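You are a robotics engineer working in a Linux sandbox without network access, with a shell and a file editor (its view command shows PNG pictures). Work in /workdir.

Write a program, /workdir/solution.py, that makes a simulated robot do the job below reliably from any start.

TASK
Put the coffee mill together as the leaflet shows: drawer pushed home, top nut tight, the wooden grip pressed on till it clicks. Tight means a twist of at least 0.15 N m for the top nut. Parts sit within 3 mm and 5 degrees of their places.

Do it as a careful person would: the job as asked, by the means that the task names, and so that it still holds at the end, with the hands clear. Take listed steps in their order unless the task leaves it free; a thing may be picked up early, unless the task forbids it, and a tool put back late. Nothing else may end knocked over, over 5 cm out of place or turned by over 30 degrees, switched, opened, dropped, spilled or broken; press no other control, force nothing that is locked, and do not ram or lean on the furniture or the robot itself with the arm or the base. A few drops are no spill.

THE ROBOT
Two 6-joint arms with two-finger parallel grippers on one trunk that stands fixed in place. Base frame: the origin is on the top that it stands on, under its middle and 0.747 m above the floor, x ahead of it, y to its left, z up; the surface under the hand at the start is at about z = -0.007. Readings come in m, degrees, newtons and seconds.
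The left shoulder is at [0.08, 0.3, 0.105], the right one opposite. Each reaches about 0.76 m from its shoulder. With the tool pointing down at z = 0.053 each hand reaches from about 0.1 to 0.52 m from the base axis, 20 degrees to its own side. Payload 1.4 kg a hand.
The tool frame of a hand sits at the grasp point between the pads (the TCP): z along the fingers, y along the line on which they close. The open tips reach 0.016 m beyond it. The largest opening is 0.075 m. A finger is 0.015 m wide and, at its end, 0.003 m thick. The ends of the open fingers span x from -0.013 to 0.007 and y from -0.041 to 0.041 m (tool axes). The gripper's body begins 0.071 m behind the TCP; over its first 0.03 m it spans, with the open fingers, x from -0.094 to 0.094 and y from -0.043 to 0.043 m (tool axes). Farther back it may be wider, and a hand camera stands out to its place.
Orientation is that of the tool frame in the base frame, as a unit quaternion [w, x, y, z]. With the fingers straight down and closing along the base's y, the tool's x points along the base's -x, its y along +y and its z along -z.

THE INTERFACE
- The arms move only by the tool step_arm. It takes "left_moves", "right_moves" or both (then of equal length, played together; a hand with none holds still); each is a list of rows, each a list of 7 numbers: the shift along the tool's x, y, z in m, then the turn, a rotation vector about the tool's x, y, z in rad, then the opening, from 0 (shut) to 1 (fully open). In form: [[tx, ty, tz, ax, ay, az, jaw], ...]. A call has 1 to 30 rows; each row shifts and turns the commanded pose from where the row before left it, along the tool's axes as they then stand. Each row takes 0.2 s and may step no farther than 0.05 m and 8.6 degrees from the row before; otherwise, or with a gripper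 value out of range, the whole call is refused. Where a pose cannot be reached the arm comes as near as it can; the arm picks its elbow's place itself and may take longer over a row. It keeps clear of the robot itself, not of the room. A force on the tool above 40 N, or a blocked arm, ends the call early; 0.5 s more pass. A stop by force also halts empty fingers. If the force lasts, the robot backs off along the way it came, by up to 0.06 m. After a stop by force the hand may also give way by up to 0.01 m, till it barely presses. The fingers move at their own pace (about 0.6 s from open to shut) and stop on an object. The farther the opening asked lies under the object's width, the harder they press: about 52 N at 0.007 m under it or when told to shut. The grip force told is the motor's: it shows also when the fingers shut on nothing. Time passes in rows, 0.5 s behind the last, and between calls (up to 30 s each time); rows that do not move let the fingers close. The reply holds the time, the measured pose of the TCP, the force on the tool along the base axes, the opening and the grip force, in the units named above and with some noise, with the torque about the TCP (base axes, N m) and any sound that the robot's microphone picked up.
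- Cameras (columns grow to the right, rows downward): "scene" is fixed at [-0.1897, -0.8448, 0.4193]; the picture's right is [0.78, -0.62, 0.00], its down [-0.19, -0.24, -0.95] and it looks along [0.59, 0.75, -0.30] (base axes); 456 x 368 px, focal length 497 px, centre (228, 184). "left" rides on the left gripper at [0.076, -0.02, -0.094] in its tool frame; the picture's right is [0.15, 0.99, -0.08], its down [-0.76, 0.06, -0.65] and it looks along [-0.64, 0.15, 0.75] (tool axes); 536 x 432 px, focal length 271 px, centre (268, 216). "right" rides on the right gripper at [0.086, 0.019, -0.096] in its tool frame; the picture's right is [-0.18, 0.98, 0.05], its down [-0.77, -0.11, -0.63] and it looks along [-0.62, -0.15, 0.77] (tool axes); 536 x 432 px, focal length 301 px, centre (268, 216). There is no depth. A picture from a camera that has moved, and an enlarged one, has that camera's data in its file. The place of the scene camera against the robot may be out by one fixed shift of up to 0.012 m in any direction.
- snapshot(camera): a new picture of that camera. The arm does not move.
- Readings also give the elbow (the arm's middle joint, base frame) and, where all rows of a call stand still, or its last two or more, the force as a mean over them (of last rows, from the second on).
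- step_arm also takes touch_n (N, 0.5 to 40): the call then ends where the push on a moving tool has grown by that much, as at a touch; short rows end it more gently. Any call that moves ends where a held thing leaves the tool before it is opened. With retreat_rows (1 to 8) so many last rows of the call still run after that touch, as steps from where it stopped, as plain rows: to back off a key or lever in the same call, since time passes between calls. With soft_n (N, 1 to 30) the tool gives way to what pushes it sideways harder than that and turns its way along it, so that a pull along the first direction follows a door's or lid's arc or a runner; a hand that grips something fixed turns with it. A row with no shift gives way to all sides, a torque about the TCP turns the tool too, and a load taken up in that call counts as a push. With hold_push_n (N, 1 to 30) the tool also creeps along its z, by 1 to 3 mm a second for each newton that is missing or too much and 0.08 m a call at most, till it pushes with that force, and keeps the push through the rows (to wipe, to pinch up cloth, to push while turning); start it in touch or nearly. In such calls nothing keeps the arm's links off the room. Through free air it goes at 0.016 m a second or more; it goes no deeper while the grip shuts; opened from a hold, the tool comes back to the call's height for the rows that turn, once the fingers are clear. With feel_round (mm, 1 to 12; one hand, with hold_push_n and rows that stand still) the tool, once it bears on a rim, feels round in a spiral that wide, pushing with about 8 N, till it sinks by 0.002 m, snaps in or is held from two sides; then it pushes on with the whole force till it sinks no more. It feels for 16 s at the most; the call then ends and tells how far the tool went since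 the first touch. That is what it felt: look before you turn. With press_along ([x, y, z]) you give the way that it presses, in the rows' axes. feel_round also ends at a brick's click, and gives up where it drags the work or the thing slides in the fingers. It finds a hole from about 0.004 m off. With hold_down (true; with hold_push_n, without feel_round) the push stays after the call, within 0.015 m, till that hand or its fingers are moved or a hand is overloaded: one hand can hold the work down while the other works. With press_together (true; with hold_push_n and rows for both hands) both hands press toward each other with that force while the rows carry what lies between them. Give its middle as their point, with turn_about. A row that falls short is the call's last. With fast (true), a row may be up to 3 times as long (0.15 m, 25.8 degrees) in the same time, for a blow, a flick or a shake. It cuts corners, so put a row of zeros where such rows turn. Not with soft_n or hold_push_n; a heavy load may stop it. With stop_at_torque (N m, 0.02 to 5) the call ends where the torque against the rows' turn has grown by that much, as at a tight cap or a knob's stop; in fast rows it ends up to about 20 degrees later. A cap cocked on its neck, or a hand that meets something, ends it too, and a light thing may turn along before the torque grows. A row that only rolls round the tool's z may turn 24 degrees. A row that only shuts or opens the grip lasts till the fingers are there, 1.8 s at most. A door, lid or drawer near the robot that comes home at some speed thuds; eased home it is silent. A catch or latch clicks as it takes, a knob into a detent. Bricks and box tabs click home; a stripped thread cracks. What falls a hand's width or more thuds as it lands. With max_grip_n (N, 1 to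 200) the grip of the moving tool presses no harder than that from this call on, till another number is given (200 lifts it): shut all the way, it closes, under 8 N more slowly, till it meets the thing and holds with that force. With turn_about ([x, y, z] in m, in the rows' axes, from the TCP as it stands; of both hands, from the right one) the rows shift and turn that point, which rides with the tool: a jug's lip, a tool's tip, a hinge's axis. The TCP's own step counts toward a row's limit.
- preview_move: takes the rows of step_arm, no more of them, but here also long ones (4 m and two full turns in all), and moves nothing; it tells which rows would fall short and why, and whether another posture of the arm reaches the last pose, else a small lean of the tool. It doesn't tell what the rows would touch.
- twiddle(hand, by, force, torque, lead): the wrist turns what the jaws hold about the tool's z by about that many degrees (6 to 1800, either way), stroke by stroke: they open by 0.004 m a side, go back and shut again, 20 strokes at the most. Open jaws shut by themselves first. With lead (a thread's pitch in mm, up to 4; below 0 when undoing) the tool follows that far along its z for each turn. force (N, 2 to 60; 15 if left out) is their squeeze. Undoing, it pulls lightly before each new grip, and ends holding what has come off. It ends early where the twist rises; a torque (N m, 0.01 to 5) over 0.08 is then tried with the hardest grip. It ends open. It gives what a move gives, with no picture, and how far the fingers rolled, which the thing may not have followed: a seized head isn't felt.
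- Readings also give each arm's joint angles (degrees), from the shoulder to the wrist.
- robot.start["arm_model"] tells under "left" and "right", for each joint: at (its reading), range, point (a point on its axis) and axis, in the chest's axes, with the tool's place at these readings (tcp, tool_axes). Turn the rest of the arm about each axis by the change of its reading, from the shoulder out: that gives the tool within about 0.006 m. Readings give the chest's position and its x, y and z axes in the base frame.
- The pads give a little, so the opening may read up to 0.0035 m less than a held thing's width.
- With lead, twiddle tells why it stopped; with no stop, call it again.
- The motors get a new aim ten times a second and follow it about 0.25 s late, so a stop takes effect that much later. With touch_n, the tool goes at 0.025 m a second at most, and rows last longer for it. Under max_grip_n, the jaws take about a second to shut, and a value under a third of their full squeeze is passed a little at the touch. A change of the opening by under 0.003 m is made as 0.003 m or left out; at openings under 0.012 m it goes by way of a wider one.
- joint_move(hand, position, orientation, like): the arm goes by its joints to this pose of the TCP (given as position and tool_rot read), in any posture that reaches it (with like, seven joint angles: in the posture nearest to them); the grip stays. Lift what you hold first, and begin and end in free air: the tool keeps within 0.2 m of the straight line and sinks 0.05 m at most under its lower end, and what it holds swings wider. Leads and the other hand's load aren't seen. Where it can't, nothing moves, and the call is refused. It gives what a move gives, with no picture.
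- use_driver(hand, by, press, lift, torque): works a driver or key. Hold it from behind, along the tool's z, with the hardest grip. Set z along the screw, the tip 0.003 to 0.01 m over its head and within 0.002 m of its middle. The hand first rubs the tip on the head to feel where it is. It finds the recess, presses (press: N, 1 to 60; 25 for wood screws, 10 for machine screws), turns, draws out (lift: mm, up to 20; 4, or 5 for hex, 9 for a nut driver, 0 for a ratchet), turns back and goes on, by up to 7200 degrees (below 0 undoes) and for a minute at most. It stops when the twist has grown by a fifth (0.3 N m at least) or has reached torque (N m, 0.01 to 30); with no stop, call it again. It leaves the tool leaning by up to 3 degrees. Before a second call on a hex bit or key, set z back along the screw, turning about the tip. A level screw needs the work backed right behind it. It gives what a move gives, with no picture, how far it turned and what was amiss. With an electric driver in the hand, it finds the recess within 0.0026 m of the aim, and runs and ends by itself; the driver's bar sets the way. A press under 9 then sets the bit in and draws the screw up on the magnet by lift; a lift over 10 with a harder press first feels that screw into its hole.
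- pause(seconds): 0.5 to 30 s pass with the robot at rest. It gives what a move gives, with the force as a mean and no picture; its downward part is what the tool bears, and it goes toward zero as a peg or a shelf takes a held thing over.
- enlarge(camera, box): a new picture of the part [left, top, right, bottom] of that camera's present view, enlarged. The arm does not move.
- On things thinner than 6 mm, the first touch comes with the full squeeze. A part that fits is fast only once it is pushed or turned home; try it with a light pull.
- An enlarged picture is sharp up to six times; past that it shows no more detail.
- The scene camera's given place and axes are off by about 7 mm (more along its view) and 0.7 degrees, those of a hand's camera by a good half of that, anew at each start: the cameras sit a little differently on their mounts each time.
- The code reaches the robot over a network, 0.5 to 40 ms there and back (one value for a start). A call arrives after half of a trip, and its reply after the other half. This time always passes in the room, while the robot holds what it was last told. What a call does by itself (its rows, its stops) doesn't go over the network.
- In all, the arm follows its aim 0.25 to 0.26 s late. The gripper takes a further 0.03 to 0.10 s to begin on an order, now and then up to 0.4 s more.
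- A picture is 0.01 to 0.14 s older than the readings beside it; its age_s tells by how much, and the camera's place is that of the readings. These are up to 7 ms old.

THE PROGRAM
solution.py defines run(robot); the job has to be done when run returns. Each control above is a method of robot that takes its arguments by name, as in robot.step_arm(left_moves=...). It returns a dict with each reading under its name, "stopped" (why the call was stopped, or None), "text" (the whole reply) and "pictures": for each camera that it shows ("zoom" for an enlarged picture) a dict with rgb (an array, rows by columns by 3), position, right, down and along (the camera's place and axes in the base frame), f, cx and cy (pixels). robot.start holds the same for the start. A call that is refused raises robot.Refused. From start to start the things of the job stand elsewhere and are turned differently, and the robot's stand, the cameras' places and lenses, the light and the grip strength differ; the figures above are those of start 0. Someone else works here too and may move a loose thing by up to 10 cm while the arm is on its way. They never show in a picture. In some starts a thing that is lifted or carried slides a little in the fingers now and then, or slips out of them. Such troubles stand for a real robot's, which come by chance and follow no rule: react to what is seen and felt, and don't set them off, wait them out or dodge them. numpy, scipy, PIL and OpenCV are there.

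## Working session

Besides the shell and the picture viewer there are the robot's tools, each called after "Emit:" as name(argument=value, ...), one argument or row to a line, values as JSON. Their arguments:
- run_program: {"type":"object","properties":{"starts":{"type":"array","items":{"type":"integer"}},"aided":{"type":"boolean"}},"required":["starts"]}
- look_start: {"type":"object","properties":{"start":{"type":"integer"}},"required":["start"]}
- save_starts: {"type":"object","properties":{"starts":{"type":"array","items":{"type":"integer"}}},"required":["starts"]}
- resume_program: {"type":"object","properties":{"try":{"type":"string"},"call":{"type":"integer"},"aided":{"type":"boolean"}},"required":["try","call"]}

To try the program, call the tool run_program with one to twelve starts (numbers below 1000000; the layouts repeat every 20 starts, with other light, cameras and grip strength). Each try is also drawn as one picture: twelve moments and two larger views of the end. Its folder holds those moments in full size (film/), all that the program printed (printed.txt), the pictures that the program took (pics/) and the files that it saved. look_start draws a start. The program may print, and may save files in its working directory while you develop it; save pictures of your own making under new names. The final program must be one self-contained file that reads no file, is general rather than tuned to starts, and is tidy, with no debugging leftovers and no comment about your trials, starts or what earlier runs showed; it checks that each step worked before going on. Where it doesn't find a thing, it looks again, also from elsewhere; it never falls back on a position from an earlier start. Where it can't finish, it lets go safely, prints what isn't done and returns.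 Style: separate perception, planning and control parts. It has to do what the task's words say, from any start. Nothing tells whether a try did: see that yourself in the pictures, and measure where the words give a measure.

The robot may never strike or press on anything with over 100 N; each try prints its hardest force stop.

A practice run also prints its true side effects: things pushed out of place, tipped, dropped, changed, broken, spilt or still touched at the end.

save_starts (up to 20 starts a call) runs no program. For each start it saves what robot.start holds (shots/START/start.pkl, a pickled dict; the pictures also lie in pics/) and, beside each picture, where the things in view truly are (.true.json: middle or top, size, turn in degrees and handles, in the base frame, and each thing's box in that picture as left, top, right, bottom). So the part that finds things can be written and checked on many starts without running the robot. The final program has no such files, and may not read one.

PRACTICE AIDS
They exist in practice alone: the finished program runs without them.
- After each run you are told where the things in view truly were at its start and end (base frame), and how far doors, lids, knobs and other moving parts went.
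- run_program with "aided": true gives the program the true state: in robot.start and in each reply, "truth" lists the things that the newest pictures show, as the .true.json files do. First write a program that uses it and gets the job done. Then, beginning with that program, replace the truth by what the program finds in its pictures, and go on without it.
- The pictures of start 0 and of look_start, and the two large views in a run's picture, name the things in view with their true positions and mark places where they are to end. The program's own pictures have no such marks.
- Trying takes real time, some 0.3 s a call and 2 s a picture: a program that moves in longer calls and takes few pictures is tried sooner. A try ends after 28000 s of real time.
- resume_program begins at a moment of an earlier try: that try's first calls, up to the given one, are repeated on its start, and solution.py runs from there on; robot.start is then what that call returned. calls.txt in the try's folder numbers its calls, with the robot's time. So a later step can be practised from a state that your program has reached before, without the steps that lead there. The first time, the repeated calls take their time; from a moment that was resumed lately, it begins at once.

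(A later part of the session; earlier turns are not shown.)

```bash
cd /workdir && cat src/70_job.py
```

```text
# ---------------------------------------------------------------------------
# The job
# ---------------------------------------------------------------------------

ATTEMPTS = 9
EASY_ENOUGH = 4.0  # a transfer that costs more is worth setting the part down somewhere better first
AWKWARD_CLAMP = 2.3  # if squeezing the grip on costs more, the crank is turned elsewhere first
CRANK_AS_DRAWN = 0.0  # the leaflet shows it pointing to the right, seen from the drawer
DRAWER_ENTRY = [(100.5, 3.3), (96, 3.3), (94, 0), (91, 1)]  # out and up (mm): against the lintel, onto the sill, in
DRAWER_BALANCE = 38.5  # mm; a drawer that is let go farther out tips down
YAW_SEARCH = {"ring": 4 * DEG, "crank": 12 * DEG}  # how far to turn a keyed part that doesn't drop in
LET_GO = {name: (2.6, 6.5) for name in SEATED} | {  # from how high (mm) a part may sink home: at first, and at last
    "ring": (5, 6), "nut": (2, 2.5)}
SNUG, TIGHT = 0.13, 0.37  # N m
TIGHT_ENOUGH = 0.26  # N m; where the fingers slip on the nut, stroke after stroke, before it feels tight
LIGHT_SQUEEZE = 15  # N
HUB_TOP = (0, 0, 11.2)  # mm, on the crank
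NUT_WIDTH, NUT_TRAVEL, NUT_DROP = 23 * MM, 7 * MM, 0.27 * MM  # the drop is that of one stroke


class Assembly(Handler):
    """The leaflet's steps. Each one raises Trouble unless it has seen or felt that it worked."""

    def steps(self):
        mounting = {name: (f"put the {name} on", self.mount, name) for name in SEATED}
        return [("put the drawer in", self.insert_drawer), ("push the drawer home", self.push_drawer),
                *list(mounting.values())[:-1], ("tighten the nut", self.tighten_nut), mounting["grip"],
                ("press the grip till it clicks", self.press_grip),
                ("point the crank as drawn", self.point_crank, CRANK_AS_DRAWN),
                ("check that the drawer is home", self.push_drawer)]

    def attempt(self, title, step, *arguments):
        self.doubted.clear()
        for count in range(ATTEMPTS):
            dbg_mark(self, title)  #DBG
            try:
                self.planner.whim = 0.5 * max(count - 1, 0)
                if count:
                    self.recover()
                if count in (3, 6):
                    self.put_down()
                if self.scene.lost:
                    self.find_lost()
                if count in (3, 6):
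                    self.review()
                return step(*arguments)
            except Trouble as trouble:
                print(f"To {title}: {trouble}.")
                dbg("TROUBLE", trouble)  #DBG
        raise Trouble(f"it didn't work in {ATTEMPTS} attempts")

    def put_down(self):
        """Sets down whatever is held, if there is a place for it."""
        site = aligned(settled(self.parts["mill"]), UP)
        for name in self.held_parts():
            with contextlib.suppress(Trouble):
                move = self.planner.mill_move(site) if name == "mill" else self.planner.aside(name, site)
                self.carry(name, planned(move))

    def finish(self):
        """Takes both hands away, empty."""
        with contextlib.suppress(Trouble):
            self.recover()
        self.put_down()
        for arm in self.arms * 2:
            with contextlib.suppress(Trouble):
                self.park(arm)

    # Making room

    def make_room(self):
        """Brings the mill to where both arms can work on it, and moves the parts that are in the way there."""
        fixed = {"holder", "shaft"}
        for _ in range(10):
            site, in_way = self.planner.site(fixed)
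            to_move = self.held_parts() + in_way + ["mill"] * (not np.allclose(site, self.parts["mill"].pose))
            if not in_way and to_move in ([], ["drawer"]):
                return
            name = to_move[0]
            if name == "mill":
                self.carry(name, planned(self.planner.mill_move(site)))
            elif move := self.planner.aside(name, site):
                self.carry(name, move)
            else:
                fixed.add(name)

    def plan_fitting(self, name):
        """The transfer to a part's place; if that is awkward, the part is first set down where it is easier."""
        for _ in range(3):
            transfer = self.planner.fitting(name)
            if transfer and (transfer.cost < EASY_ENOUGH or len(self.scene.group(name)) > 1):
                return transfer
            move = self.planner.aside(name, self.parts["mill"].pose)
            if move is None or transfer and transfer.cost < move.cost:
                return planned(transfer)
            self.carry(name, move)
        return planned(self.planner.fitting(name))

    # The drawer

    def drawer_out(self):
        return drawer_out(self.parts["mill"], self.parts["drawer"].pose)

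    def front(self):
        return self.parts["mill"].point([(x, -56, z) for x in (-45, 0, 45) for z in (15, 60)])

    def insert_drawer(self):
        rig, mill, drawer = self.rig, self.parts["mill"], self.parts["drawer"]
        if drawer in self.scene.stack:
            return
        if self.scene.stack == [mill]:
            self.make_room()
        transfer = self.plan_fitting("drawer")
        arm = transfer.arm
        self.fetch("drawer", transfer, self.front())
        self.sight(arm, mill.corners())
        rig.slide(arm, drawer_pose(mill, 108, 3) @ inverse(arm.hold))
        for entry in [[(104, 3.5)]] + [DRAWER_ENTRY] * 4:
            self.sight(arm, self.front())
            dbg("out", self.drawer_out(), dbg_true("drawer"))  #DBG
            if self.drawer_out() < DRAWER_LENGTH - 2:
                break
            for out, up in entry:
                self.bring(arm, drawer_pose(mill, out, up), (0, DRAWER_LENGTH, 16), spread(1, 0.7, 1, 1),
                           tries=12 if out > 100 else 2)
        for out in (70, 34, 30):
            rig.slide(arm, drawer_pose(mill, out, 1.5) @ inverse(arm.hold), 4 * MM)
            self.sight(arm, self.front())
            dbg("out", self.drawer_out(), out, dbg_true("drawer"))  #DBG
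            if self.drawer_out() > out + 10:
                raise Trouble("the drawer is stuck")
            if self.drawer_out() < DRAWER_BALANCE:
                break
        self.release(arm)
        self.scene.stack.append(drawer)

    def push_drawer(self):
        mill, drawer = self.parts["mill"], self.parts["drawer"]
        self.insert_drawer()
        for force in (1.5, 3, 5, None):
            push = planned(self.planner.push())
            arm, helper = push.arm, self.planner.other(push.arm)
            self.rig.withdraw(arm)
            self.watch(arm, push.stations, self.front())
            self.inspect(helper, "drawer")
            dbg("out", self.drawer_out(), dbg_true("drawer"))  #DBG
            if self.drawer_out() < 1.2:
                return
            if force is None:
                raise Trouble("the drawer doesn't go home")
            self.enter(arm, push.stations, push.width)
            self.inspect(arm, "drawer")
            raised = misplacement("drawer", self.parts)[1] / MM
            way = drawer_pose(mill, [self.drawer_out() + 8, 0, -2], [raised, 0, 0]) @ push.grasp
            self.rig.slide(arm, way[0])
            self.rig.trim(arm, way[0], way[0, :3, 3], spread(1.2, 2, 2, 2))
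            self.rig.slide(arm, way[1], 3 * MM)
            arm.force = force * mill.pose[:3, 1]
            self.rig.slide(arm, way[2], 1 * MM)
            self.rig.relax(arm)
            drawer.pose = drawer_pose(mill, 0)

    # The parts on the shaft

    def inspect(self, arm, name):
        """Refines the pose of a part on the mill."""
        fit = refit_mounted(self.scene, name, self.views(arm, self.parts[name].corners(1.3)))
        if fit is None:
            raise self.scene.lose(name)
        check_mill(self.scene, fit)

    def mount(self, name):
        body, mill = self.parts[name], self.parts["mill"]
        if body in self.scene.stack:
            return
        if name == "crank":
            self.find_flats()
        if name == "grip":
            self.find_crank()
        transfer = self.plan_fitting(name)
        arm, yaw = transfer.arm, yaw_on(mill, transfer.stations[-1])
        self.fetch(name, transfer, self.around_gate(name))
        for station in transfer.stations[1:-1]:
            self.rig.slide(arm, station @ inverse(arm.hold))
        self.seat(arm, name, yaw)
        self.release(arm)
        self.inspect(arm, name)
        dbg("placed", name, np.array(misplacement(name, self.parts)) / [MM, MM, DEG], dbg_true(name))  #DBG
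        if not in_place(name, self.parts):
            raise Trouble(f"the {name} doesn't sit right")
        self.scene.stack.append(body)

    def around_gate(self, name):
        _, target, point = GATES[name]
        point, reach = ((0, 0, SEAT_TOP + 15), 0.04) if target == "mill" else (point, 0.02)
        return self.parts[target].point(point) + box_corners((-reach, reach), (-reach, reach), (-0.02, 0.005))

    def seat(self, arm, name, yaw):
        """Lowers the held part till it is seen to rest in its place."""
        for count, offset in enumerate((0, 0, 1, -1, 2, -2) if name in YAW_SEARCH else (0, 0, 0, 0)):
            turned = yaw + offset * YAW_SEARCH.get(name, 0)
            if self.over_gate(name) > -5 * MM:
                self.thread(arm, name, turned)
            else:
                higher = lifted(place_for(name, self.parts, turned), misplacement(name, self.parts)[1] + 3 * MM)
                self.rig.slide(arm, higher @ inverse(arm.hold), 3 * MM)
                self.bring(arm, higher, (0, 0, GATES[name][0]), spread(0.6, 1.5, 0.8, 1.5))
            if self.over_gate(name) < -2 * MM:
                if not self.sink(arm, name, turned):
                    self.jiggle(arm, name, turned)
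                    self.sink(arm, name, turned)
            self.sight(arm, self.around_gate(name))
            self.rig.relax(arm)
            dbg("seat", name, np.array(misplacement(name, self.parts)) / [MM, MM, DEG], dbg_true(name))  #DBG
            if misplacement(name, self.parts)[1] < np.interp(count, (0, 2), LET_GO[name]) * MM:
                return
        raise Trouble(f"the {name} doesn't go down")

    def over_gate(self, name):
        return (self.parts[name].pose - gate_for(name, self.parts, 0))[2, 3]

    def thread(self, arm, name, yaw):
        """Lines the held part up just over its gate, and swings it through with the shoulder alone."""
        body, mouth = arm.load, (0, 0, GATES[name][0])
        for height in (42 * MM, 7 * MM) if name == "shaft" and self.over_gate(name) > 0.04 else (7 * MM,):
            self.sight(arm, self.around_gate(name))
            pose = lifted(gate_for(name, self.parts, yaw), height)
            if norm(pose[:3, 3] - body.pose[:3, 3]) > 6 * MM:
                self.rig.slide(arm, pose @ inverse(arm.hold))
            self.bring(arm, pose, mouth, spread(1.5, 2.5, 1, 1))
        self.sight(arm, self.around_gate(name))
        arc = arm.slopes(body.point(mouth))[:3, 1]
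        pose = shift(arc / arc[2] * 2.5 * MM) @ gate_for(name, self.parts, yaw)
        self.bring(arm, pose, mouth, spread(0.45, 1.5, 0.8, 1), on_arc=True)
        self.rig.drive({arm: np.linspace(arm.q, arm.q - SHOULDER * (self.over_gate(name) + 6 * MM) / arc[2], 5)[1:]})
        dbg("gate", (body.pose - gate_for(name, self.parts, yaw))[:3, 3] / MM, dbg_true(name))  #DBG

    def sink(self, arm, name, yaw):
        """Slides the held part down for as long as it goes, and leaves it lightly pressed; tells whether it is down."""
        place = place_for(name, self.parts, yaw)
        while True:
            before = misplacement(name, self.parts)[1]
            height = max(before - 16 * MM, -5 * MM)
            self.rig.slide(arm, lifted(place, height) @ inverse(arm.hold), 3 * MM)
            dbg("down", (arm.load.pose - place)[:3, 3] / MM)  #DBG
            after = misplacement(name, self.parts)[1]
            if height < -4 * MM or before - after < 9 * MM:
                return after < LET_GO[name][0] * MM

    def jiggle(self, arm, name, yaw):
        """Rubs the held part round in small circles on whatever it has caught on."""
        self.rig.relax(arm)
        dbg("TEXT", "jiggle")  #DBG
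        place = lifted(place_for(name, self.parts, yaw), misplacement(name, self.parts)[1] - 4 * MM)
        angles = np.linspace(0, 6 * np.pi, 25)
        sizes = np.interp(angles, np.array([0, 3, 5, 6]) * np.pi, [0.3, 1, 1, 0])
        poses = (shift(apply(turn(2, angles), [3.5 * MM, 0, 0]) * sizes[:, None]) @ place
                 @ turn(2, 2 * YAW_SEARCH.get(name, 0) * np.sin(angles / 3)))
        path = arm.joints_at(poses @ inverse(arm.hold))
        self.rig.drive({arm: np.vstack([arm.q, path[joint_room(path) > 0]])})

    def find_flats(self):
        """Finds how the hexagon at the top of the shaft is turned."""
        points = self.parts["shaft"].point(box_corners((-12, 12), (-12, 12), (112, 142)))
        if not refit_flats(self.scene, self.close_up(points, 0.17, 30 * DEG)):
            raise self.scene.lose("mill")
        dbg("flats", yaw_on(self.parts["mill"], self.parts["shaft"].pose) / DEG % 60, dbg_true("shaft"))  #DBG

    # The nut and the grip

    def find_crank(self):
        if not refit_crank(self.scene, self.close_up(all_round(self.parts["crank"]), 0.24, 35 * DEG)):
            raise self.scene.lose("crank")
        dbg("crank", yaw_on(self.parts["mill"], self.parts["crank"].pose) / DEG, dbg_true("crank"))  #DBG

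    def reach_nut(self, work):
        self.enter(work.arm, work.way, opening_for(NUT_WIDTH))
        self.inspect(work.arm, "nut")
        self.rig.slide(work.arm, work.tools(self.parts["nut"], 0))

    def grip_nut(self, arm, tool, squeeze):
        self.rig.trim(arm, tool, apply(tool, PAD), spread(1.2, 1.2, 1.5, 3), tries=6)
        self.rig.set_gap(arm, 0, squeeze)
        if abs(arm.gap - NUT_WIDTH * self.parts["nut"].scale) > 2.5 * MM:
            raise Trouble("the fingers missed the nut")

    def tighten_nut(self):
        """One hand stands in the crank's way; the other turns the nut, stroke by stroke, till its twist is high."""
        self.mount("nut")
        self.find_crank()
        rig, nut, work = self.rig, self.parts["nut"], planned(self.planner.nut_work())
        arm, helper = work.arm, self.planner.other(work.arm)
        self.enter(helper, work.post)
        rig.slide(helper, work.post[1])
        self.reach_nut(work)
        friction, twists = self.stroke(work, 0), [0] * 6
        while min(twists[-2:]) < TIGHT and min(twists[-3:]) < TIGHT_ENOUGH:
            if len(twists) > 50:
                raise Trouble("the nut doesn't get tight")
            firm = twists[-1] > SNUG or misplacement("nut", self.parts)[1] < 1.2 * MM - NUT_TRAVEL
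            twists.append(self.stroke(work, FULL_SQUEEZE if firm else LIGHT_SQUEEZE, friction))
            if twists[-1] < TIGHT_ENOUGH:
                nut.pose = lifted(nut.pose, -NUT_DROP)
            if len(twists) == 8:
                refit_crank(self.scene, self.views(arm, all_round(self.parts["crank"])))
            if len(twists) % 4 == 0 or firm:
                refit_mounted(self.scene, "nut", self.views(arm, nut.corners(1.6)))
            dbg("stroke", len(twists) - 6, twists[-1], np.array(misplacement("nut", self.parts)) / [MM, MM, DEG], dbg_true("nut"), friction)  #DBG
        for name in SPINDLE[:-1]:
            self.parts[name].pose = place_for(name, self.parts, yaw_on(self.parts["mill"], self.parts[name].pose))
        nut.pose = lifted(nut.pose, -NUT_TRAVEL)
        self.find_crank()
        self.inspect(arm, "nut")
        dbg("placed", "nut", np.array(misplacement("nut", self.parts)) / [MM, MM, DEG], dbg_true("nut"))  #DBG
        dbg("TEXT", "nutgap %.1f" % ((nut.pose[2, 3] - self.parts["crank"].point(HUB_TOP)[2]) / MM))  #DBG
        if nut.pose[2, 3] > self.parts["crank"].point(HUB_TOP)[2] + 2 * MM:
            raise Trouble("the nut is stuck before it is down")

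    def stroke(self, work, squeeze, friction=0.0):
        """Turns the hand back, grips the nut, turns it and lets go; returns the twist beyond the wrist's friction.

        A light grip slips before the mill is dragged round, and with no grip it is the friction itself that is felt.
        """
        rig, arm, helper, nut = self.rig, work.arm, self.planner.other(work.arm), self.parts["nut"]
        tools = work.tools(nut, STROKE)
        path = arm.joints_at(tools)
        rig.drive({arm: path[norm(path - arm.q, axis=1).argmin()::-1]})
        if squeeze:
            self.grip_nut(arm, tools[0], squeeze)
        twists = []
        with contextlib.suppress(Slip):
            for leg in np.linspace(path[:-1], path[1:], 4, axis=1) if squeeze == FULL_SQUEEZE else [path]:
                rig.drive({arm: np.vstack([leg[1:], leg[[-1, -1, -1]]]), helper: helper.joints_at(work.post[[1, 1]])})
                twists.append(rig.twist(arm) - friction)
                if squeeze == FULL_SQUEEZE: dbg("hard", len(twists), twists[-1], rig.twist(helper), arm.gap / MM, dbg_true("nut"), dbg_true("crank"))  #DBG
                if twists[-1] > TIGHT:
                    break
                helper.force = max(twists[-1], 0) / POST_RADIUS * apply(turn(2, work.azimuth), [0, 1, 0])
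                arm.force = -helper.force  # between them the hands bear the twist, so that the mill isn't shoved
        rig.relax(arm, helper)
        rig.set_gap(arm, opening_for(NUT_WIDTH))
        return max(twists, default=1.5 * SNUG)

    def press_grip(self):
        """Squeezes the grip and the crank's end together between the fingers, so that the mill bears nothing."""
        self.mount("grip")
        if getattr(self.planner.clamp(), "cost", np.inf) > AWKWARD_CLAMP:
            self.point_crank(yaw_on(self.parts["mill"], self.parts["crank"].pose) - 60 * DEG)
        rig, clamp = self.rig, planned(self.planner.clamp())
        arm, crank = clamp.arm, self.parts["crank"]
        rig.withdraw(arm)
        self.watch(arm, clamp.stations, self.parts["grip"].corners())
        self.enter(arm, clamp.stations, FULL_GAP)
        self.inspect(arm, "grip")
        tool = crank.pose @ clamp.grasp
        rig.slide(arm, tool)
        rig.trim(arm, tool, apply(tool, PAD), spread(1.2, 1.2, 2, 2))
        clicks = rig.clicks
        for squeeze in (10, 25, 45, FULL_SQUEEZE):
            rig.set_gap(arm, 0, squeeze)
            dbg("squeeze", squeeze, arm.gap / MM / crank.scale, rig.clicks)  #DBG
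            if rig.clicks > clicks:
                break
        home = rig.clicks > clicks or 41.5 * MM < arm.gap / crank.scale < 43 * MM
        rig.set_gap(arm, FULL_GAP)
        rig.withdraw(arm)
        self.inspect(arm, "grip")
        if not home or not in_place("grip", self.parts):
            raise Trouble("the grip didn't click home")

    def point_crank(self, yaw):
        """Turns the spindle on by its tight nut till the crank has this yaw against the mill, and centres it."""
        rig, (mill, crank, nut) = self.rig, (self.parts[name] for name in ("mill", "crank", "nut"))
        work = planned(cheapest(self.planner.nut_turns()))
        arm, points, angle = work.arm, np.vstack([all_round(crank), mill.corners()]), 0
        self.watch(arm, np.concatenate([work.way, work.tools(nut, np.r_[STROKE, 0])]), points, 35 * DEG)
        self.reach_nut(work)
        for leeway in (1, 1, 1, 1, 1, 1.3, 1.6, 2, 2):
            if not refit_finished(self.scene, self.views(arm, points)):
                raise Trouble("the crank is out of sight")
            to_go = (yaw_on(mill, crank.pose) - yaw + 10 * DEG) % (2 * np.pi) - 10 * DEG
            inward = (mill.pose[:3, 3] - nut.middle()) * [1, 1, 0]
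            dbg("point", to_go / DEG, -inward @ mill.pose[:3, :2] / MM, dbg_true("crank"), dbg_true("nut"))  #DBG
            if abs(to_go) < leeway * 0.8 * DEG and norm(inward) < leeway * 1.5 * MM:
                return
            last, angle = angle, min(to_go, np.ptp(STROKE))
            rig.swivel(arm, nut.middle(), (last + angle) / 2)
            self.grip_nut(arm, work.tools(nut, angle / 2), LIGHT_SQUEEZE)
            goal = shift(inward) @ rig.swivel(arm, nut.middle(), -angle)
            rig.trim(arm, goal, nut.middle(), spread(0.7, 2, 3, 0.4), tries=8)
            rig.relax(arm)
            rig.set_gap(arm, opening_for(NUT_WIDTH))
            for name in ("crank", "grip"):
                self.parts[name].pose = about(nut.middle(), turn(2, -angle)) @ self.parts[name].pose
        raise Trouble("the crank doesn't follow the nut")


def planned(plan):
    if plan is None:
        raise Trouble("neither arm can get at it")
    return plan


def run(robot):
    job = Assembly(robot)
    to_do = job.steps()
    try:
        job.survey()
        while to_do:
            job.attempt(*to_do[0])
            del to_do[0]
    except (Trouble, robot.Refused) as trouble:
        print(f"Giving up: {trouble}.")
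    if job.scene.room is not None:
        job.finish()
    print("Not done: " + "; ".join(step[0] for step in to_do) + "." if to_do else "The mill is put together.")
```

```bash
cd /workdir && cat dev/t.py && cat st && cat dev/ld.py && ls runs | tail -30 && ls tmp/*.py | tail -30
```

```text
import harness as H, lib, traceback, time
from lib import *
from harness import dbg,dbg_mark,rel
def start(robot,resume=None): return H.begin(robot,resume)
def dropper(drops):
    enter=Handler.enter
    def f(s,arm,way,opening=0):
        name=s.scene.name_of(arm.load) if arm.load is not None else None
        if name not in drops: return enter(s,arm,way,opening)
        share=drops.pop(name); route=s.planner.route(arm,arm.joints_at(way[0]))
        path=np.vstack([paced(a,b,.9) for a,b in itertools.pairwise([arm.q,*route])]); k=int(share*len(path)); path=path[:k+3]
        rows=arm.rows(arm.aims_along(path))
        for r in rows[-4:]: r[6]=min(1,(arm.gap+.012)/.075)
        for i in range(0,len(rows),30): s.rig.reply=s.rig.robot.step_arm(**{arm.side+'_moves':rows[i:i+30]})
        arm.update(s.rig.reply); dbg('TEXT dropped',name,arm.load.pose[:3,3]/MM); s.rig.set_gap(arm,0)
        raise Trouble('dropped')
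    Handler.enter=f
def late_dropper(late):
    """lets a part go once, when it is over the mill and under some height (mm)"""
    drive=Rig.drive
    def f(s,paths,**o):
        drive(s,paths,**o)
        for arm in paths:
            name=H.name_of(arm.load) if arm.load is not None else None
            if name in late and len(arm.way)>1 and (arm.way[-1]@arm.hold)[2,3]>.05 and (arm.way[0]@arm.hold)[2,3]>.11 and arm.load.pose[2,3]<late[name]*MM*arm.load.scale:
                late.pop(name); k=arm.side+'_moves'
                s.reply=s.robot.step_arm(**{k:[[0]*6+[min(1,(arm.gap+.008)/.075)]]*3+[[0]*7]*5})
                arm.update(s.reply); dbg('TEXT dropped',name,arm.load.pose[:3,3]/MM,arm.gap/MM)
    Rig.drive=f
def mill_mover(robot):
    """once, before the drawer is taken for the mill: really moves the mill 5-9 cm, and lets the program forget it"""
    take=Handler.take; done=[]; rnd=np.random.default_rng(int(abs(np.sum(robot.start['right_tool_rot'])*1e6)))
    def f(s,name,transfer):
        if name=='drawer' and len(transfer.stations)==3 and not done:
            done.append(1); mill=s.parts['mill']; was=mill.pose
            for _ in range(300):
                site=was@shift(apply(turn(2,rnd.uniform(-.2,np.pi+.2)),[rnd.uniform(.04,.09),0,0])); m=mill.at(site)
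                if min(m.distance(b.skin()).min() for b in s.parts.values() if b is not mill)>.012 and s.scene.room.distance(m.skin()).min()>.01 and (mv:=s.planner.mill_move(site)):
                    s.carry('mill',mv); dbg('TEXT shifted the mill',(mill.pose-was)[:3,3]/MM); s.park(mv.arm); true=mill.pose; mill.pose=was; front=s.front(); mill.pose=true
                    s.watch(transfer.arm,np.concatenate([[s.parts[name].pose],transfer.stations])@transfer.grasp,front); take(s,name,transfer); mill.pose=was; return
        take(s,name,transfer)
    Handler.take=f
def full(robot,resume=None,until=None,attempts=None,drops=None,late=None,share=(.15,.7),move_mill=False):
    if move_mill: mill_mover(robot)
    if late: late_dropper(dict(late))
    if isinstance(drops,str):
        rnd=np.random.default_rng(int(abs(np.sum(robot.start['left_position'])*1e4+np.sum(robot.start['right_tool_rot'])*1e6)))
        drops={n:rnd.uniform(*share) for n in drops.split()}
    if drops: dropper(dict(drops))
    if isinstance(resume,list):
        from ld import load
        def off(r):
            j=load(*r)[0]; return sum(norm(a.read-read_joints(a.side,robot.start)) for a in j.arms)
        resume=min(resume,key=off)
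    P,job=H.begin(robot,resume); t0=time.time()
    if attempts: lib.ATTEMPTS=attempts
    try:
        if job is None: job=Assembly(P); job.survey(); job.title=job.steps()[0][0]
        for a in job.arms: a.anchored=getattr(a,'anchored',False); a.girth=getattr(a,'girth',a.gap*(a.load is not None))
        job.planner.whim=0; job.doubted=set(); job.scene.fallen=getattr(job.scene,'fallen',job.scene.lost-{'mill','holder'})
        steps=job.steps(); k=[s[0] for s in steps].index(job.title)
        if resume and job.count: job.recover()
        for s in steps[k:]:
            if until and until in s[0]: job.title=s[0]; dbg_mark(job,s[0]); return
            job.attempt(*s)
        job.finish(); print('DONE')
    except Trouble as e: print('GAVE UP',job.title,e)
    except Exception: print(traceback.format_exc()[-900:])
    finally: print(P.n,'calls %.0fs'%(time.time()-t0))
#!/bin/bash
# st "ARGS": dev stub
cat > /workdir/solution.py <<EOF
import sys; sys.path.insert(0,'/workdir/dev')
from t import *
def run(robot): full(robot,$1)
EOF
import harness as H,glob,lib
from lib import *
def load(run,call,kind='ck'):
    job,truth,start=H.Un(open('/workdir/runs/%s/%s_%04d.pkl'%(run.replace('_start','_').replace('_','_start'),kind,call),'rb')).load()
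    job.scene.fallen=getattr(job.scene,'fallen',set()); job.planner.whim=getattr(job.planner,'whim',0)
    return job,truth
069_start166
069_start167
069_start168
070_start167
071_start164
072_start169
072_start170
072_start171
072_start172
072_start173
072_start174
073_start175
073_start176
073_start177
073_start178
073_start179
073_start180
074_start178
075_start181
075_start182
075_start183
076_start170
077_start171
078_start172
079_start184
079_start185
079_start186
079_start187
079_start188
079_start189
tmp/ortho.py
tmp/ov.py
tmp/p1.py
tmp/p2.py
tmp/p3.py
tmp/p4.py
tmp/p5.py
tmp/plot.py
tmp/q1.py
tmp/ringstat.py
tmp/s1.py
tmp/s2.py
tmp/s3.py
tmp/s4.py
tmp/s5.py
tmp/s6.py
tmp/s7.py
tmp/s8.py
tmp/seatstat.py
tmp/sol_a.py
tmp/solution_059.py
tmp/solution_064.py
tmp/solution_073.py
tmp/solution_079.py
tmp/sub.py
tmp/sv.py
tmp/sz.py
tmp/t1.py
tmp/t2.py
tmp/t3.py
```

```bash
cd /workdir && cat dev/harness.py && sed -n 120,191p src/20_solids.py && ls -lt tmp | head -20
```

```text
"""dev only: logging, overlays, checkpoints"""
import sys,os,pickle,time,traceback,copy,glob
import lib,draw,aid
from lib import *
np.set_printoptions(precision=1,suppress=True,linewidth=200)
P=None; LOG=None
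class Proxy:
    def __init__(s,robot,n=0): s.r=robot; s.n=n; s.start=robot.start; s.Refused=robot.Refused; s.truth={}; s.t=0; s.last=robot.start; s.note(robot.start)
    def note(s,r):
        s.t=r.get('t',s.t)
        for t in r.get('truth',[]):
            o=s.truth.get(t['name'])
            if o and LOG and t['name'] in aid.NAMES.values() and o['foot_top_z'][0]<.012 and abs(t['foot_top_z'][0]-o['foot_top_z'][0])<.0015 and abs(t['foot_top_z'][0]-s.truth.get('mill body',t)['foot_top_z'][0])<.002 and norm(np.subtract(t['centre'],o['centre']))>.012: dbg('MOVED',t['name'],o['centre'],t['centre'],o['yaw'],t['yaw'])
            elif o and LOG and t['name'] in aid.NAMES.values() and t['name'] not in BUSY and o['foot_top_z'][0]<.012 and (norm(np.subtract(t['centre'],o['centre']))>.0025 or abs(wrap(t['yaw']-o['yaw'],360))>4): dbg('NUDGED',t['name'],'%.0fmm %.0fdeg'%(norm(np.subtract(t['centre'],o['centre']))/MM,wrap(t['yaw']-o['yaw'],360)))
            s.truth[t['name'] if t['name'] not in('tube cap','leaflet') else (t['name'],*np.round(t['centre'],2))]=t
    def __getattr__(s,name):
        if name.startswith('__'): raise AttributeError(name)
        def f(**k):
            s.n+=1
            r=getattr(s.r,name)(**k); s.note(r); s.last=r
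            odd=[l for l in r['text'].split('\n') if l.strip() and not l.startswith(('t:','left_','right_','chest','truth','left joints allow','right joints allow','stops so far','force stops'))]
            if name not in('snapshot','enlarge') and odd and odd!=['Done.']: dbg('TEXT',' | '.join(odd)[:400],level=2)
            return r
        return f
NFIT=[0]; KEEP=os.environ.get('KEEP',1)
def fmt(x): return '%.2f'%x if isinstance(x,(float,np.floating)) else str(x)
BUSY=[]
def dbg(*a,level=1):
    if a[0]=='take': BUSY[:]=[aid.NAMES[a[1]]]
    line='%d %.0fs '%(P.n,P.t)+' '.join(map(fmt,a))
    LOG.write(line+'\n'); LOG.flush()
    if level<1: print(line)
def dbg_state(rig,paths):
    for arm,p in paths.items():
        r=rig.reply; T=arm.tool
        dbg('  ',arm.side[0],'at',T[:3,3]/MM,'miss',(T[:3,3]-arm.pose_at(p[-1])[:3,3])/MM,'dq',(arm.q-p[-1])/DEG,''.join('-0+'[int(s)+1] for s in arm.sense),'F',np.array(r[arm.side+'_ft_force']),'gap %.1f'%(arm.gap/MM),level=3)
def name_of(b): return next((n for n,s in SHAPES.items() if s is b.shape),'x')
def dbg_fit(fit):
    NFIT[0]+=1; tag='f%04d_%d_%s'%(P.n,NFIT[0],'_'.join(name_of(b) for b in fit.bodies[:2]))
    dbg('fit',tag,' '.join('%s %.2f'%(name_of(b),fit.support(b)) for b in fit.bodies),'|',*[(fit.state*fit.spread)[6*k:6*k+6]/[MM,MM,MM,DEG,DEG,DEG] for k in range(min(4,len(fit.freedoms)))],level=2)
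    if len(fit.views)<=5:
        cv2.imwrite(tag+'.jpg',draw.pack([draw.overlay(fit,v) for v in fit.views],1700)[...,::-1],[cv2.IMWRITE_JPEG_QUALITY,90])
class Pk(pickle.Pickler):
    def persistent_id(s,o):
        if isinstance(o,Proxy): return 'robot'
        if isinstance(o,Shape): return next((n for n,x in SHAPES.items() if x is o),None)
class Un(pickle.Unpickler):
    def persistent_load(s,i): return P if i=='robot' else SHAPES[i]
def _vs(self): return {**self.__dict__,'cache':{}}
lib.View.__getstate__=_vs
def dbg_mark(job,name):
    if not isinstance(name,str):
        job.volume=name; Pk(open('vol_%04d.pkl'%P.n,'wb')).dump((job,P.truth,{})); del job.volume; return
    dbg('MARK',name,level=1); job.count=getattr(job,'count',-1)+1 if job.title==name else 0; job.title=name
    Pk(open('ck_%04d.pkl'%P.n,'wb')).dump((job,P.truth,{k:v for k,v in P.start.items()}))
def rel(name,ref='mill'):
    """true pose of a part against the mill, from the truth (mm, deg)"""
    if not P.truth: return ''
    t,m=P.truth[aid.NAMES[name]],P.truth[aid.NAMES[ref]]; M=aid.truth_body(ref,m,m['size'][2]/.103)
    return 'TRUE %s c=%s yaw %.0f tilt %.0f z %s'%(name,apply(inverse(M.pose),t['centre'])/MM,wrap(t['yaw']-m['yaw'],360),t.get('tilt',0),(np.array(t['foot_top_z'])-m['foot_top_z'][0])/MM)
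def begin(robot,resume=None):
    global P,LOG
    P=Proxy(robot,resume[1] if resume else 0); LOG=open('log.txt','w')
    lib.dbg,lib.dbg_fit,lib.dbg_state,lib.dbg_mark,lib.dbg_true=dbg,dbg_fit,dbg_state,dbg_mark,rel
    if not hasattr(lib,'_patched'): draw.patch(lib); lib._patched=1
    if resume:
        job,P.truth,P.start=Un(open(glob.glob('/workdir/runs/%03d*/ck_%04d.pkl'%resume if isinstance(resume[0],int) else '/workdir/runs/%s/ck_%04d.pkl'%resume)[0],'rb')).load()
        return P,job
    return P,None

class Shape:
    """A union of solids."""

    def __init__(self, *solids):
        self.solids = solids
        kept = []
        for solid in solids:
            edges = solid.edges
            probe = edges[:, :3] + unit(edges[:, 6:9] + edges[:, 9:12]) * (edges[:, 13:] + 0.3 * MM)
            exposed = np.ones(len(edges), bool)
            for other in solids:
                if other is not solid:
                    exposed &= other.distance(probe) > 0.27 * MM
            kept.append(edges[exposed])
        self.edges = np.vstack(kept)
        self.low = (self.edges[:, :3] - self.edges[:, 13:]).min(0)
        self.high = (self.edges[:, :3] + self.edges[:, 13:]).max(0)
        surface = self.edges[:, :3] + self.edges[:, 13:] * unit(self.edges[:, 6:9] + self.edges[:, 9:12])
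        skin = [surface[norm(surface, axis=1).argmax()]]
        while (gaps := cdist(surface, skin).min(1)).max() > 15 * MM or len(skin) < 60:
            skin.append(surface[gaps.argmax()])
        self.skin = np.array(skin)

    def distance(self, points):
        return np.min([solid.distance(points) for solid in self.solids], axis=0)


@dataclass(eq=False)
class Body:
    """A shape at some pose and scale."""
    shape: Shape
    pose: np.ndarray
    scale: float = 1.0

    def at(self, pose):
        return Body(self.shape, pose, self.scale)

    def point(self, local_mm):
        return apply(self.pose, np.array(local_mm, float) * MM * self.scale)

    def middle(self):
        return apply(self.pose, (self.shape.low + self.shape.high) / 2 * self.scale)

    def skin(self):
        """Points spread evenly over the body."""
        return apply(self.pose, self.shape.skin * self.scale)

    def corners(self, growth=1.0):
        corners = self.point(box_corners(*zip(self.shape.low, self.shape.high)) / MM)
        return self.middle() + growth * (corners - self.middle())

    def distance(self, points):
        return self.shape.distance((points - self.pose[:3, 3]) @ self.pose[:3, :3] / self.scale) * self.scale

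    def hides(self, points, eye):
        """Which of the points this body hides from the eye."""
        start = apply(inverse(self.pose), points) / self.scale
        way = apply(inverse(self.pose), eye) / self.scale - start
        length, way = norm(way, axis=1), unit(way) + 1e-12
        low, high = (self.shape.low - start) / way, (self.shape.high - start) / way
        gone = np.maximum(np.minimum(low, high).max(1), 0)
        end = np.minimum(np.maximum(low, high).min(1), length)
        hidden, live = np.zeros(len(points), bool), np.flatnonzero(gone < end)
        for count in range(45):
            if not len(live):
                break
            free = self.shape.distance(start[live] + gone[live, None] * way[live])
            hidden[live] = free < 0
            gone[live] += np.maximum(free, (0.6 + 0.08 * count) * MM)
            live = live[(free >= 0) & (gone[live] < end[live])]
        return hidden
total 1232716
-rw-r--r-- 1 agent agent   613167 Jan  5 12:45 m.png
-rw-r--r-- 1 agent agent      732 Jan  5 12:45 s8.py
drwxr-xr-x 2 agent agent     4096 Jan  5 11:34 src_079
-rw-r--r-- 1 agent agent   161769 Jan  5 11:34 solution_079.py
-rw-r--r-- 1 agent agent     1325 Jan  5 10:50 e6.py
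-rw-r--r-- 1 agent agent      788 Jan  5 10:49 s7.py
-rw-r--r-- 1 agent agent     3146 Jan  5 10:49 e5.py
-rw-r--r-- 1 agent agent      562 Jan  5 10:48 s6.py
-rw-r--r-- 1 agent agent      421 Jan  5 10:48 e4.py
-rw-r--r-- 1 agent agent      566 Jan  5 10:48 s5.py
-rw-r--r-- 1 agent agent     1506 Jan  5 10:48 e3.py
-rw-r--r-- 1 agent agent      499 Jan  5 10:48 s4.py
-rw-r--r-- 1 agent agent      497 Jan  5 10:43 e2.py
-rw-r--r-- 1 agent agent      676 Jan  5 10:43 s3.py
-rw-r--r-- 1 agent agent     4101 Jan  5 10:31 e1.py
-rw-r--r-- 1 agent agent     1075 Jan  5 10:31 s2.py
-rw-r--r-- 1 agent agent      731 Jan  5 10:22 s1.py
drwxr-xr-x 2 agent agent     4096 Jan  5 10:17 src_073
-rw-r--r-- 1 agent agent   160127 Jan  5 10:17 solution_073.py
```

```bash
cd /workdir && cat tmp/s8.py; cat src/34_search.py; cat runs/079_start189/printed.txt; ls runs/079_start189/film
```

```text
import json,glob,numpy as np,cv2
P='runs/079_start189/pics/'; p=np.array([.374,-.254,.01]); out=[]
for f in sorted(glob.glob(P+'*.json')):
    n=int(f.split('/')[-1].split('_')[0])
    if not 520<n<640: continue
    d=json.load(open(f)); v=p-d['position']; z=v@d['along']
    x,y=d['f']*(v@d['right'])/z+d['cx'],d['f']*(v@d['down'])/z+d['cy']
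    if z>0 and 50<x<480 and 50<y<330: out.append((np.linalg.norm(v),f,x,y,d['f']/z))
ims=[]
for _,f,x,y,s in sorted(out)[:6]:
    im=cv2.imread(f[:-5]+'.png'); r=int(.085*s)
    ims.append(cv2.resize(cv2.getRectSubPix(im,(2*r,2*r),(x,y)),(360,360),interpolation=cv2.INTER_CUBIC))
cv2.imwrite('tmp/m.png',((np.vstack([np.hstack(ims[:3]),np.hstack(ims[3:])])/255)**.6*255).astype(np.uint8))
# ---------------------------------------------------------------------------
# Perception: searching the table
#
# All pictures are projected onto level planes. An edge that truly lies in such
# a plane falls on the same place from everywhere, so it stands out in their mean.
# ---------------------------------------------------------------------------

CELL, LAYER = 2.5 * MM, 4 * MM
WORK_AREA = np.array([[-0.1, -0.75], [0.75, 0.75]])


def ground_cells(area, cell):
    return np.stack(np.meshgrid(*(np.arange(low, high, cell) for low, high in area.T), 0, indexing="ij"), -1)[:, :, 0]


def edges_from_above(view, reach=1.5, size=401):
    """A picture's edges as a camera that looks straight down would see them.

    Per pixel: the edge's merit times the cosine and the sine of twice its angle, and a weight that is in both.
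    """
    if "from above" not in view.cache:
        slopes = np.linspace(-reach, reach, size)
        rays = np.stack(np.meshgrid(slopes, slopes, -1, indexing="ij"), -1)[:, :, 0]
        pixels, _ = view.project(view.pose[:3, 3] + rays)
        xx, xy, yy = sample(gradients(view), pixels).transpose(2, 0, 1)
        u, v = (np.gradient(pixels, axis=0) + 1j * np.gradient(pixels, axis=1)).transpose(2, 0, 1)
        strength = np.maximum(np.sqrt(np.hypot(xx - yy, 2 * xy)) - 1.5, 0)
        weight = (sample(view.open_area(), pixels) == 255) / (rays ** 2).sum(-1)
        edge = np.exp(1j * np.angle(xx * u * u + 2 * xy * u * v + yy * v * v)) * strength / (strength + 3) * weight
        view.cache["from above"] = np.dstack([edge.real, edge.imag, weight]).astype(np.float32)
    return view.cache["from above"], (size - 1) / (2 * reach)


class EdgeVolume:
    """The level edges over an area of the table, layer by layer."""

    def __init__(self, views, area):
        self.views, self.area, self.cells, self.layers = views, area, ground_cells(area, CELL), {}

    def projected(self, view, height):
        """A picture's edges, as if they all lay at one height."""
        edges, focal = edges_from_above(view)
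        focal /= max(view.pose[2, 3] - height, 0.02)
        warp = np.c_[np.eye(2) * CELL * focal, (self.cells[0, 0] - view.pose[:3, 3])[1::-1] * focal + len(edges) // 2]
        return cv2.warpAffine(edges, warp, self.cells.shape[1::-1], flags=cv2.INTER_LINEAR | cv2.WARP_INVERSE_MAP)

    def layer(self, index):
        if index not in self.layers:
            total = sum(self.projected(view, index * LAYER) for view in self.views)
            self.layers[index] = cv2.GaussianBlur(total[..., :2] / (total[..., 2:] + 0.3), (0, 0), 0.6)
        return self.layers[index]

    def candidates(self, body, yaws, count=14):
        """The likeliest poses for a body that rests on the face on which it rests now."""
        middle = body.middle() * [1, 1, 0]
        points, tangents = level_edges(body)
        border = int(norm((points - middle)[:, :2], axis=1).max() / CELL) + 2
        heights, which = np.unique(np.round(points[:, 2] / LAYER).astype(int), return_inverse=True)
        volume = np.pad([self.layer(k).view(np.complex64)[..., 0] for k in heights], [(0, 0)] + [(border, border)] * 2)
        width = volume.shape[2]
        inner = np.arange(volume[0].size).reshape(-1, width)[border:-border, border:-border].ravel()
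        best, best_yaw = np.zeros(len(inner)), np.zeros(len(inner))
        for yaw in yaws:
            steps = np.round(apply(turn(2, yaw), points - middle)[:, :2] / CELL).astype(int)
            offsets = which * volume[0].size + steps @ [width, 1]
            factors = np.exp(-2j * (heading(tangents) + yaw + np.pi / 2)).astype(np.complex64)
            live, score = inner, np.zeros(len(inner), np.float32)
            for summed, (offset, factor) in enumerate(zip(offsets, factors), 1):
                score += (volume.take(live + offset) * factor).real
                if summed in (12, 40):
                    live, score = live[score > 0.07 * summed], score[score > 0.07 * summed]
            at = np.searchsorted(inner, live)
            best_yaw[at[score > best[at]]] = yaw
            best[at] = np.maximum(best[at], score)
        cells = self.cells.reshape(-1, 3)
        return [shift(cells[k]) @ turn(2, best_yaw[k]) @ shift(-middle) @ body.pose
                for k in peaks(best, cells, border * CELL, count, 0.55 * best.max())]


def peaks(scores, places, spacing, count, least):
    """The indices of the highest scores at places that lie apart."""
    chosen, scores = [], np.array(scores, float)
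    while len(chosen) < count and scores.max(initial=0) > least:
        chosen.append(scores.argmax())
        scores[norm(places - places[chosen[-1]], axis=1) < spacing] = 0
    return chosen


def level_edges(body, count=160):
    """Points and tangents on a body's level edges, drawn by how well they show from above."""
    edges = moved_edges(body.pose, body.shape.edges * np.r_[[body.scale] * 3, [1] * 11])
    edges = edges[np.abs(edges[:, 5]) < 0.35]
    points = edges[:, :3] + (edges[:, 13:] + 0.3 * MM) * unit(edges[:, 6:9] + edges[:, 9:12])
    weights = np.zeros(len(edges))
    for sight in apply(turn(2, np.arange(8) * np.pi / 4 + 0.1), [0.3, 0, 0.7]):
        first, second = edges[:, 6:9] @ sight > 0, edges[:, 9:12] @ sight > 0
        shows = (first != second) + 0.4 * (first & second & (edges[:, 12] > 0) & (edges[:, 13] == 0))
        weights += shows * ~body.hides(points, body.pose[:3, 3] + sight)
    pick = np.searchsorted(np.cumsum(weights) / weights.sum(), (np.arange(count) + 0.5) / count)
    pick = np.random.default_rng(0).permutation(pick)
    return points[pick], edges[pick, 3:6]


def nearest_views(views, point, count=10):
    showing = [view for view in views if sample(view.open_area(), view.project([[point]])[0])[0, 0] == 255]
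    return sorted(showing, key=lambda view: norm(view.pose[:3, 3] - point))[:count]


def tint(body, views):
    """A body's brightness, redness and yellowness against the table around it, as log ratios."""
    middle = body.middle()
    inner = middle + 0.6 * (body.skin() - middle)
    around = middle * [1, 1, 0] + apply(turn(2, ALL_ROUND), [norm(body.corners()[0] - middle) + 15 * MM, 0, 0])
    colours = [[np.median(sample(view.rgb, view.project(points[None])[0])[0], axis=0) + 5.0
                for points in (inner, around)] for view in views]
    red, green, blue = np.median([np.log(own / table) for own, table in colours], axis=0)
    return np.array([green, red - green, green - blue])
To put the crank on: an arm was stopped in row 9 (right hand): the held thing left the tool; the commanded pose is now the measured one.
To put the crank on: can't find the crank.
To put the crank on: can't find the crank.
To put the crank on: can't find the crank.
To put the crank on: can't find the crank.
To put the crank on: can't find the crank.
To put the crank on: can't find the crank.
To put the crank on: can't find the crank.
To put the crank on: can't find the crank.
Giving up: it didn't work in 9 attempts.
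Not done: put the crank on; put the nut on; tighten the nut; put the grip on; press the grip till it clicks; point the crank as drawn; check that the drawer is home.
00_0s.png
01_55s.png
02_135s.png
03_227s.png
04_354s.png
05_544s.png
06_745s.png
07_1031s.png
08_1279s.png
09_1578s.png
10_1953s.png
11_2406s.png
```

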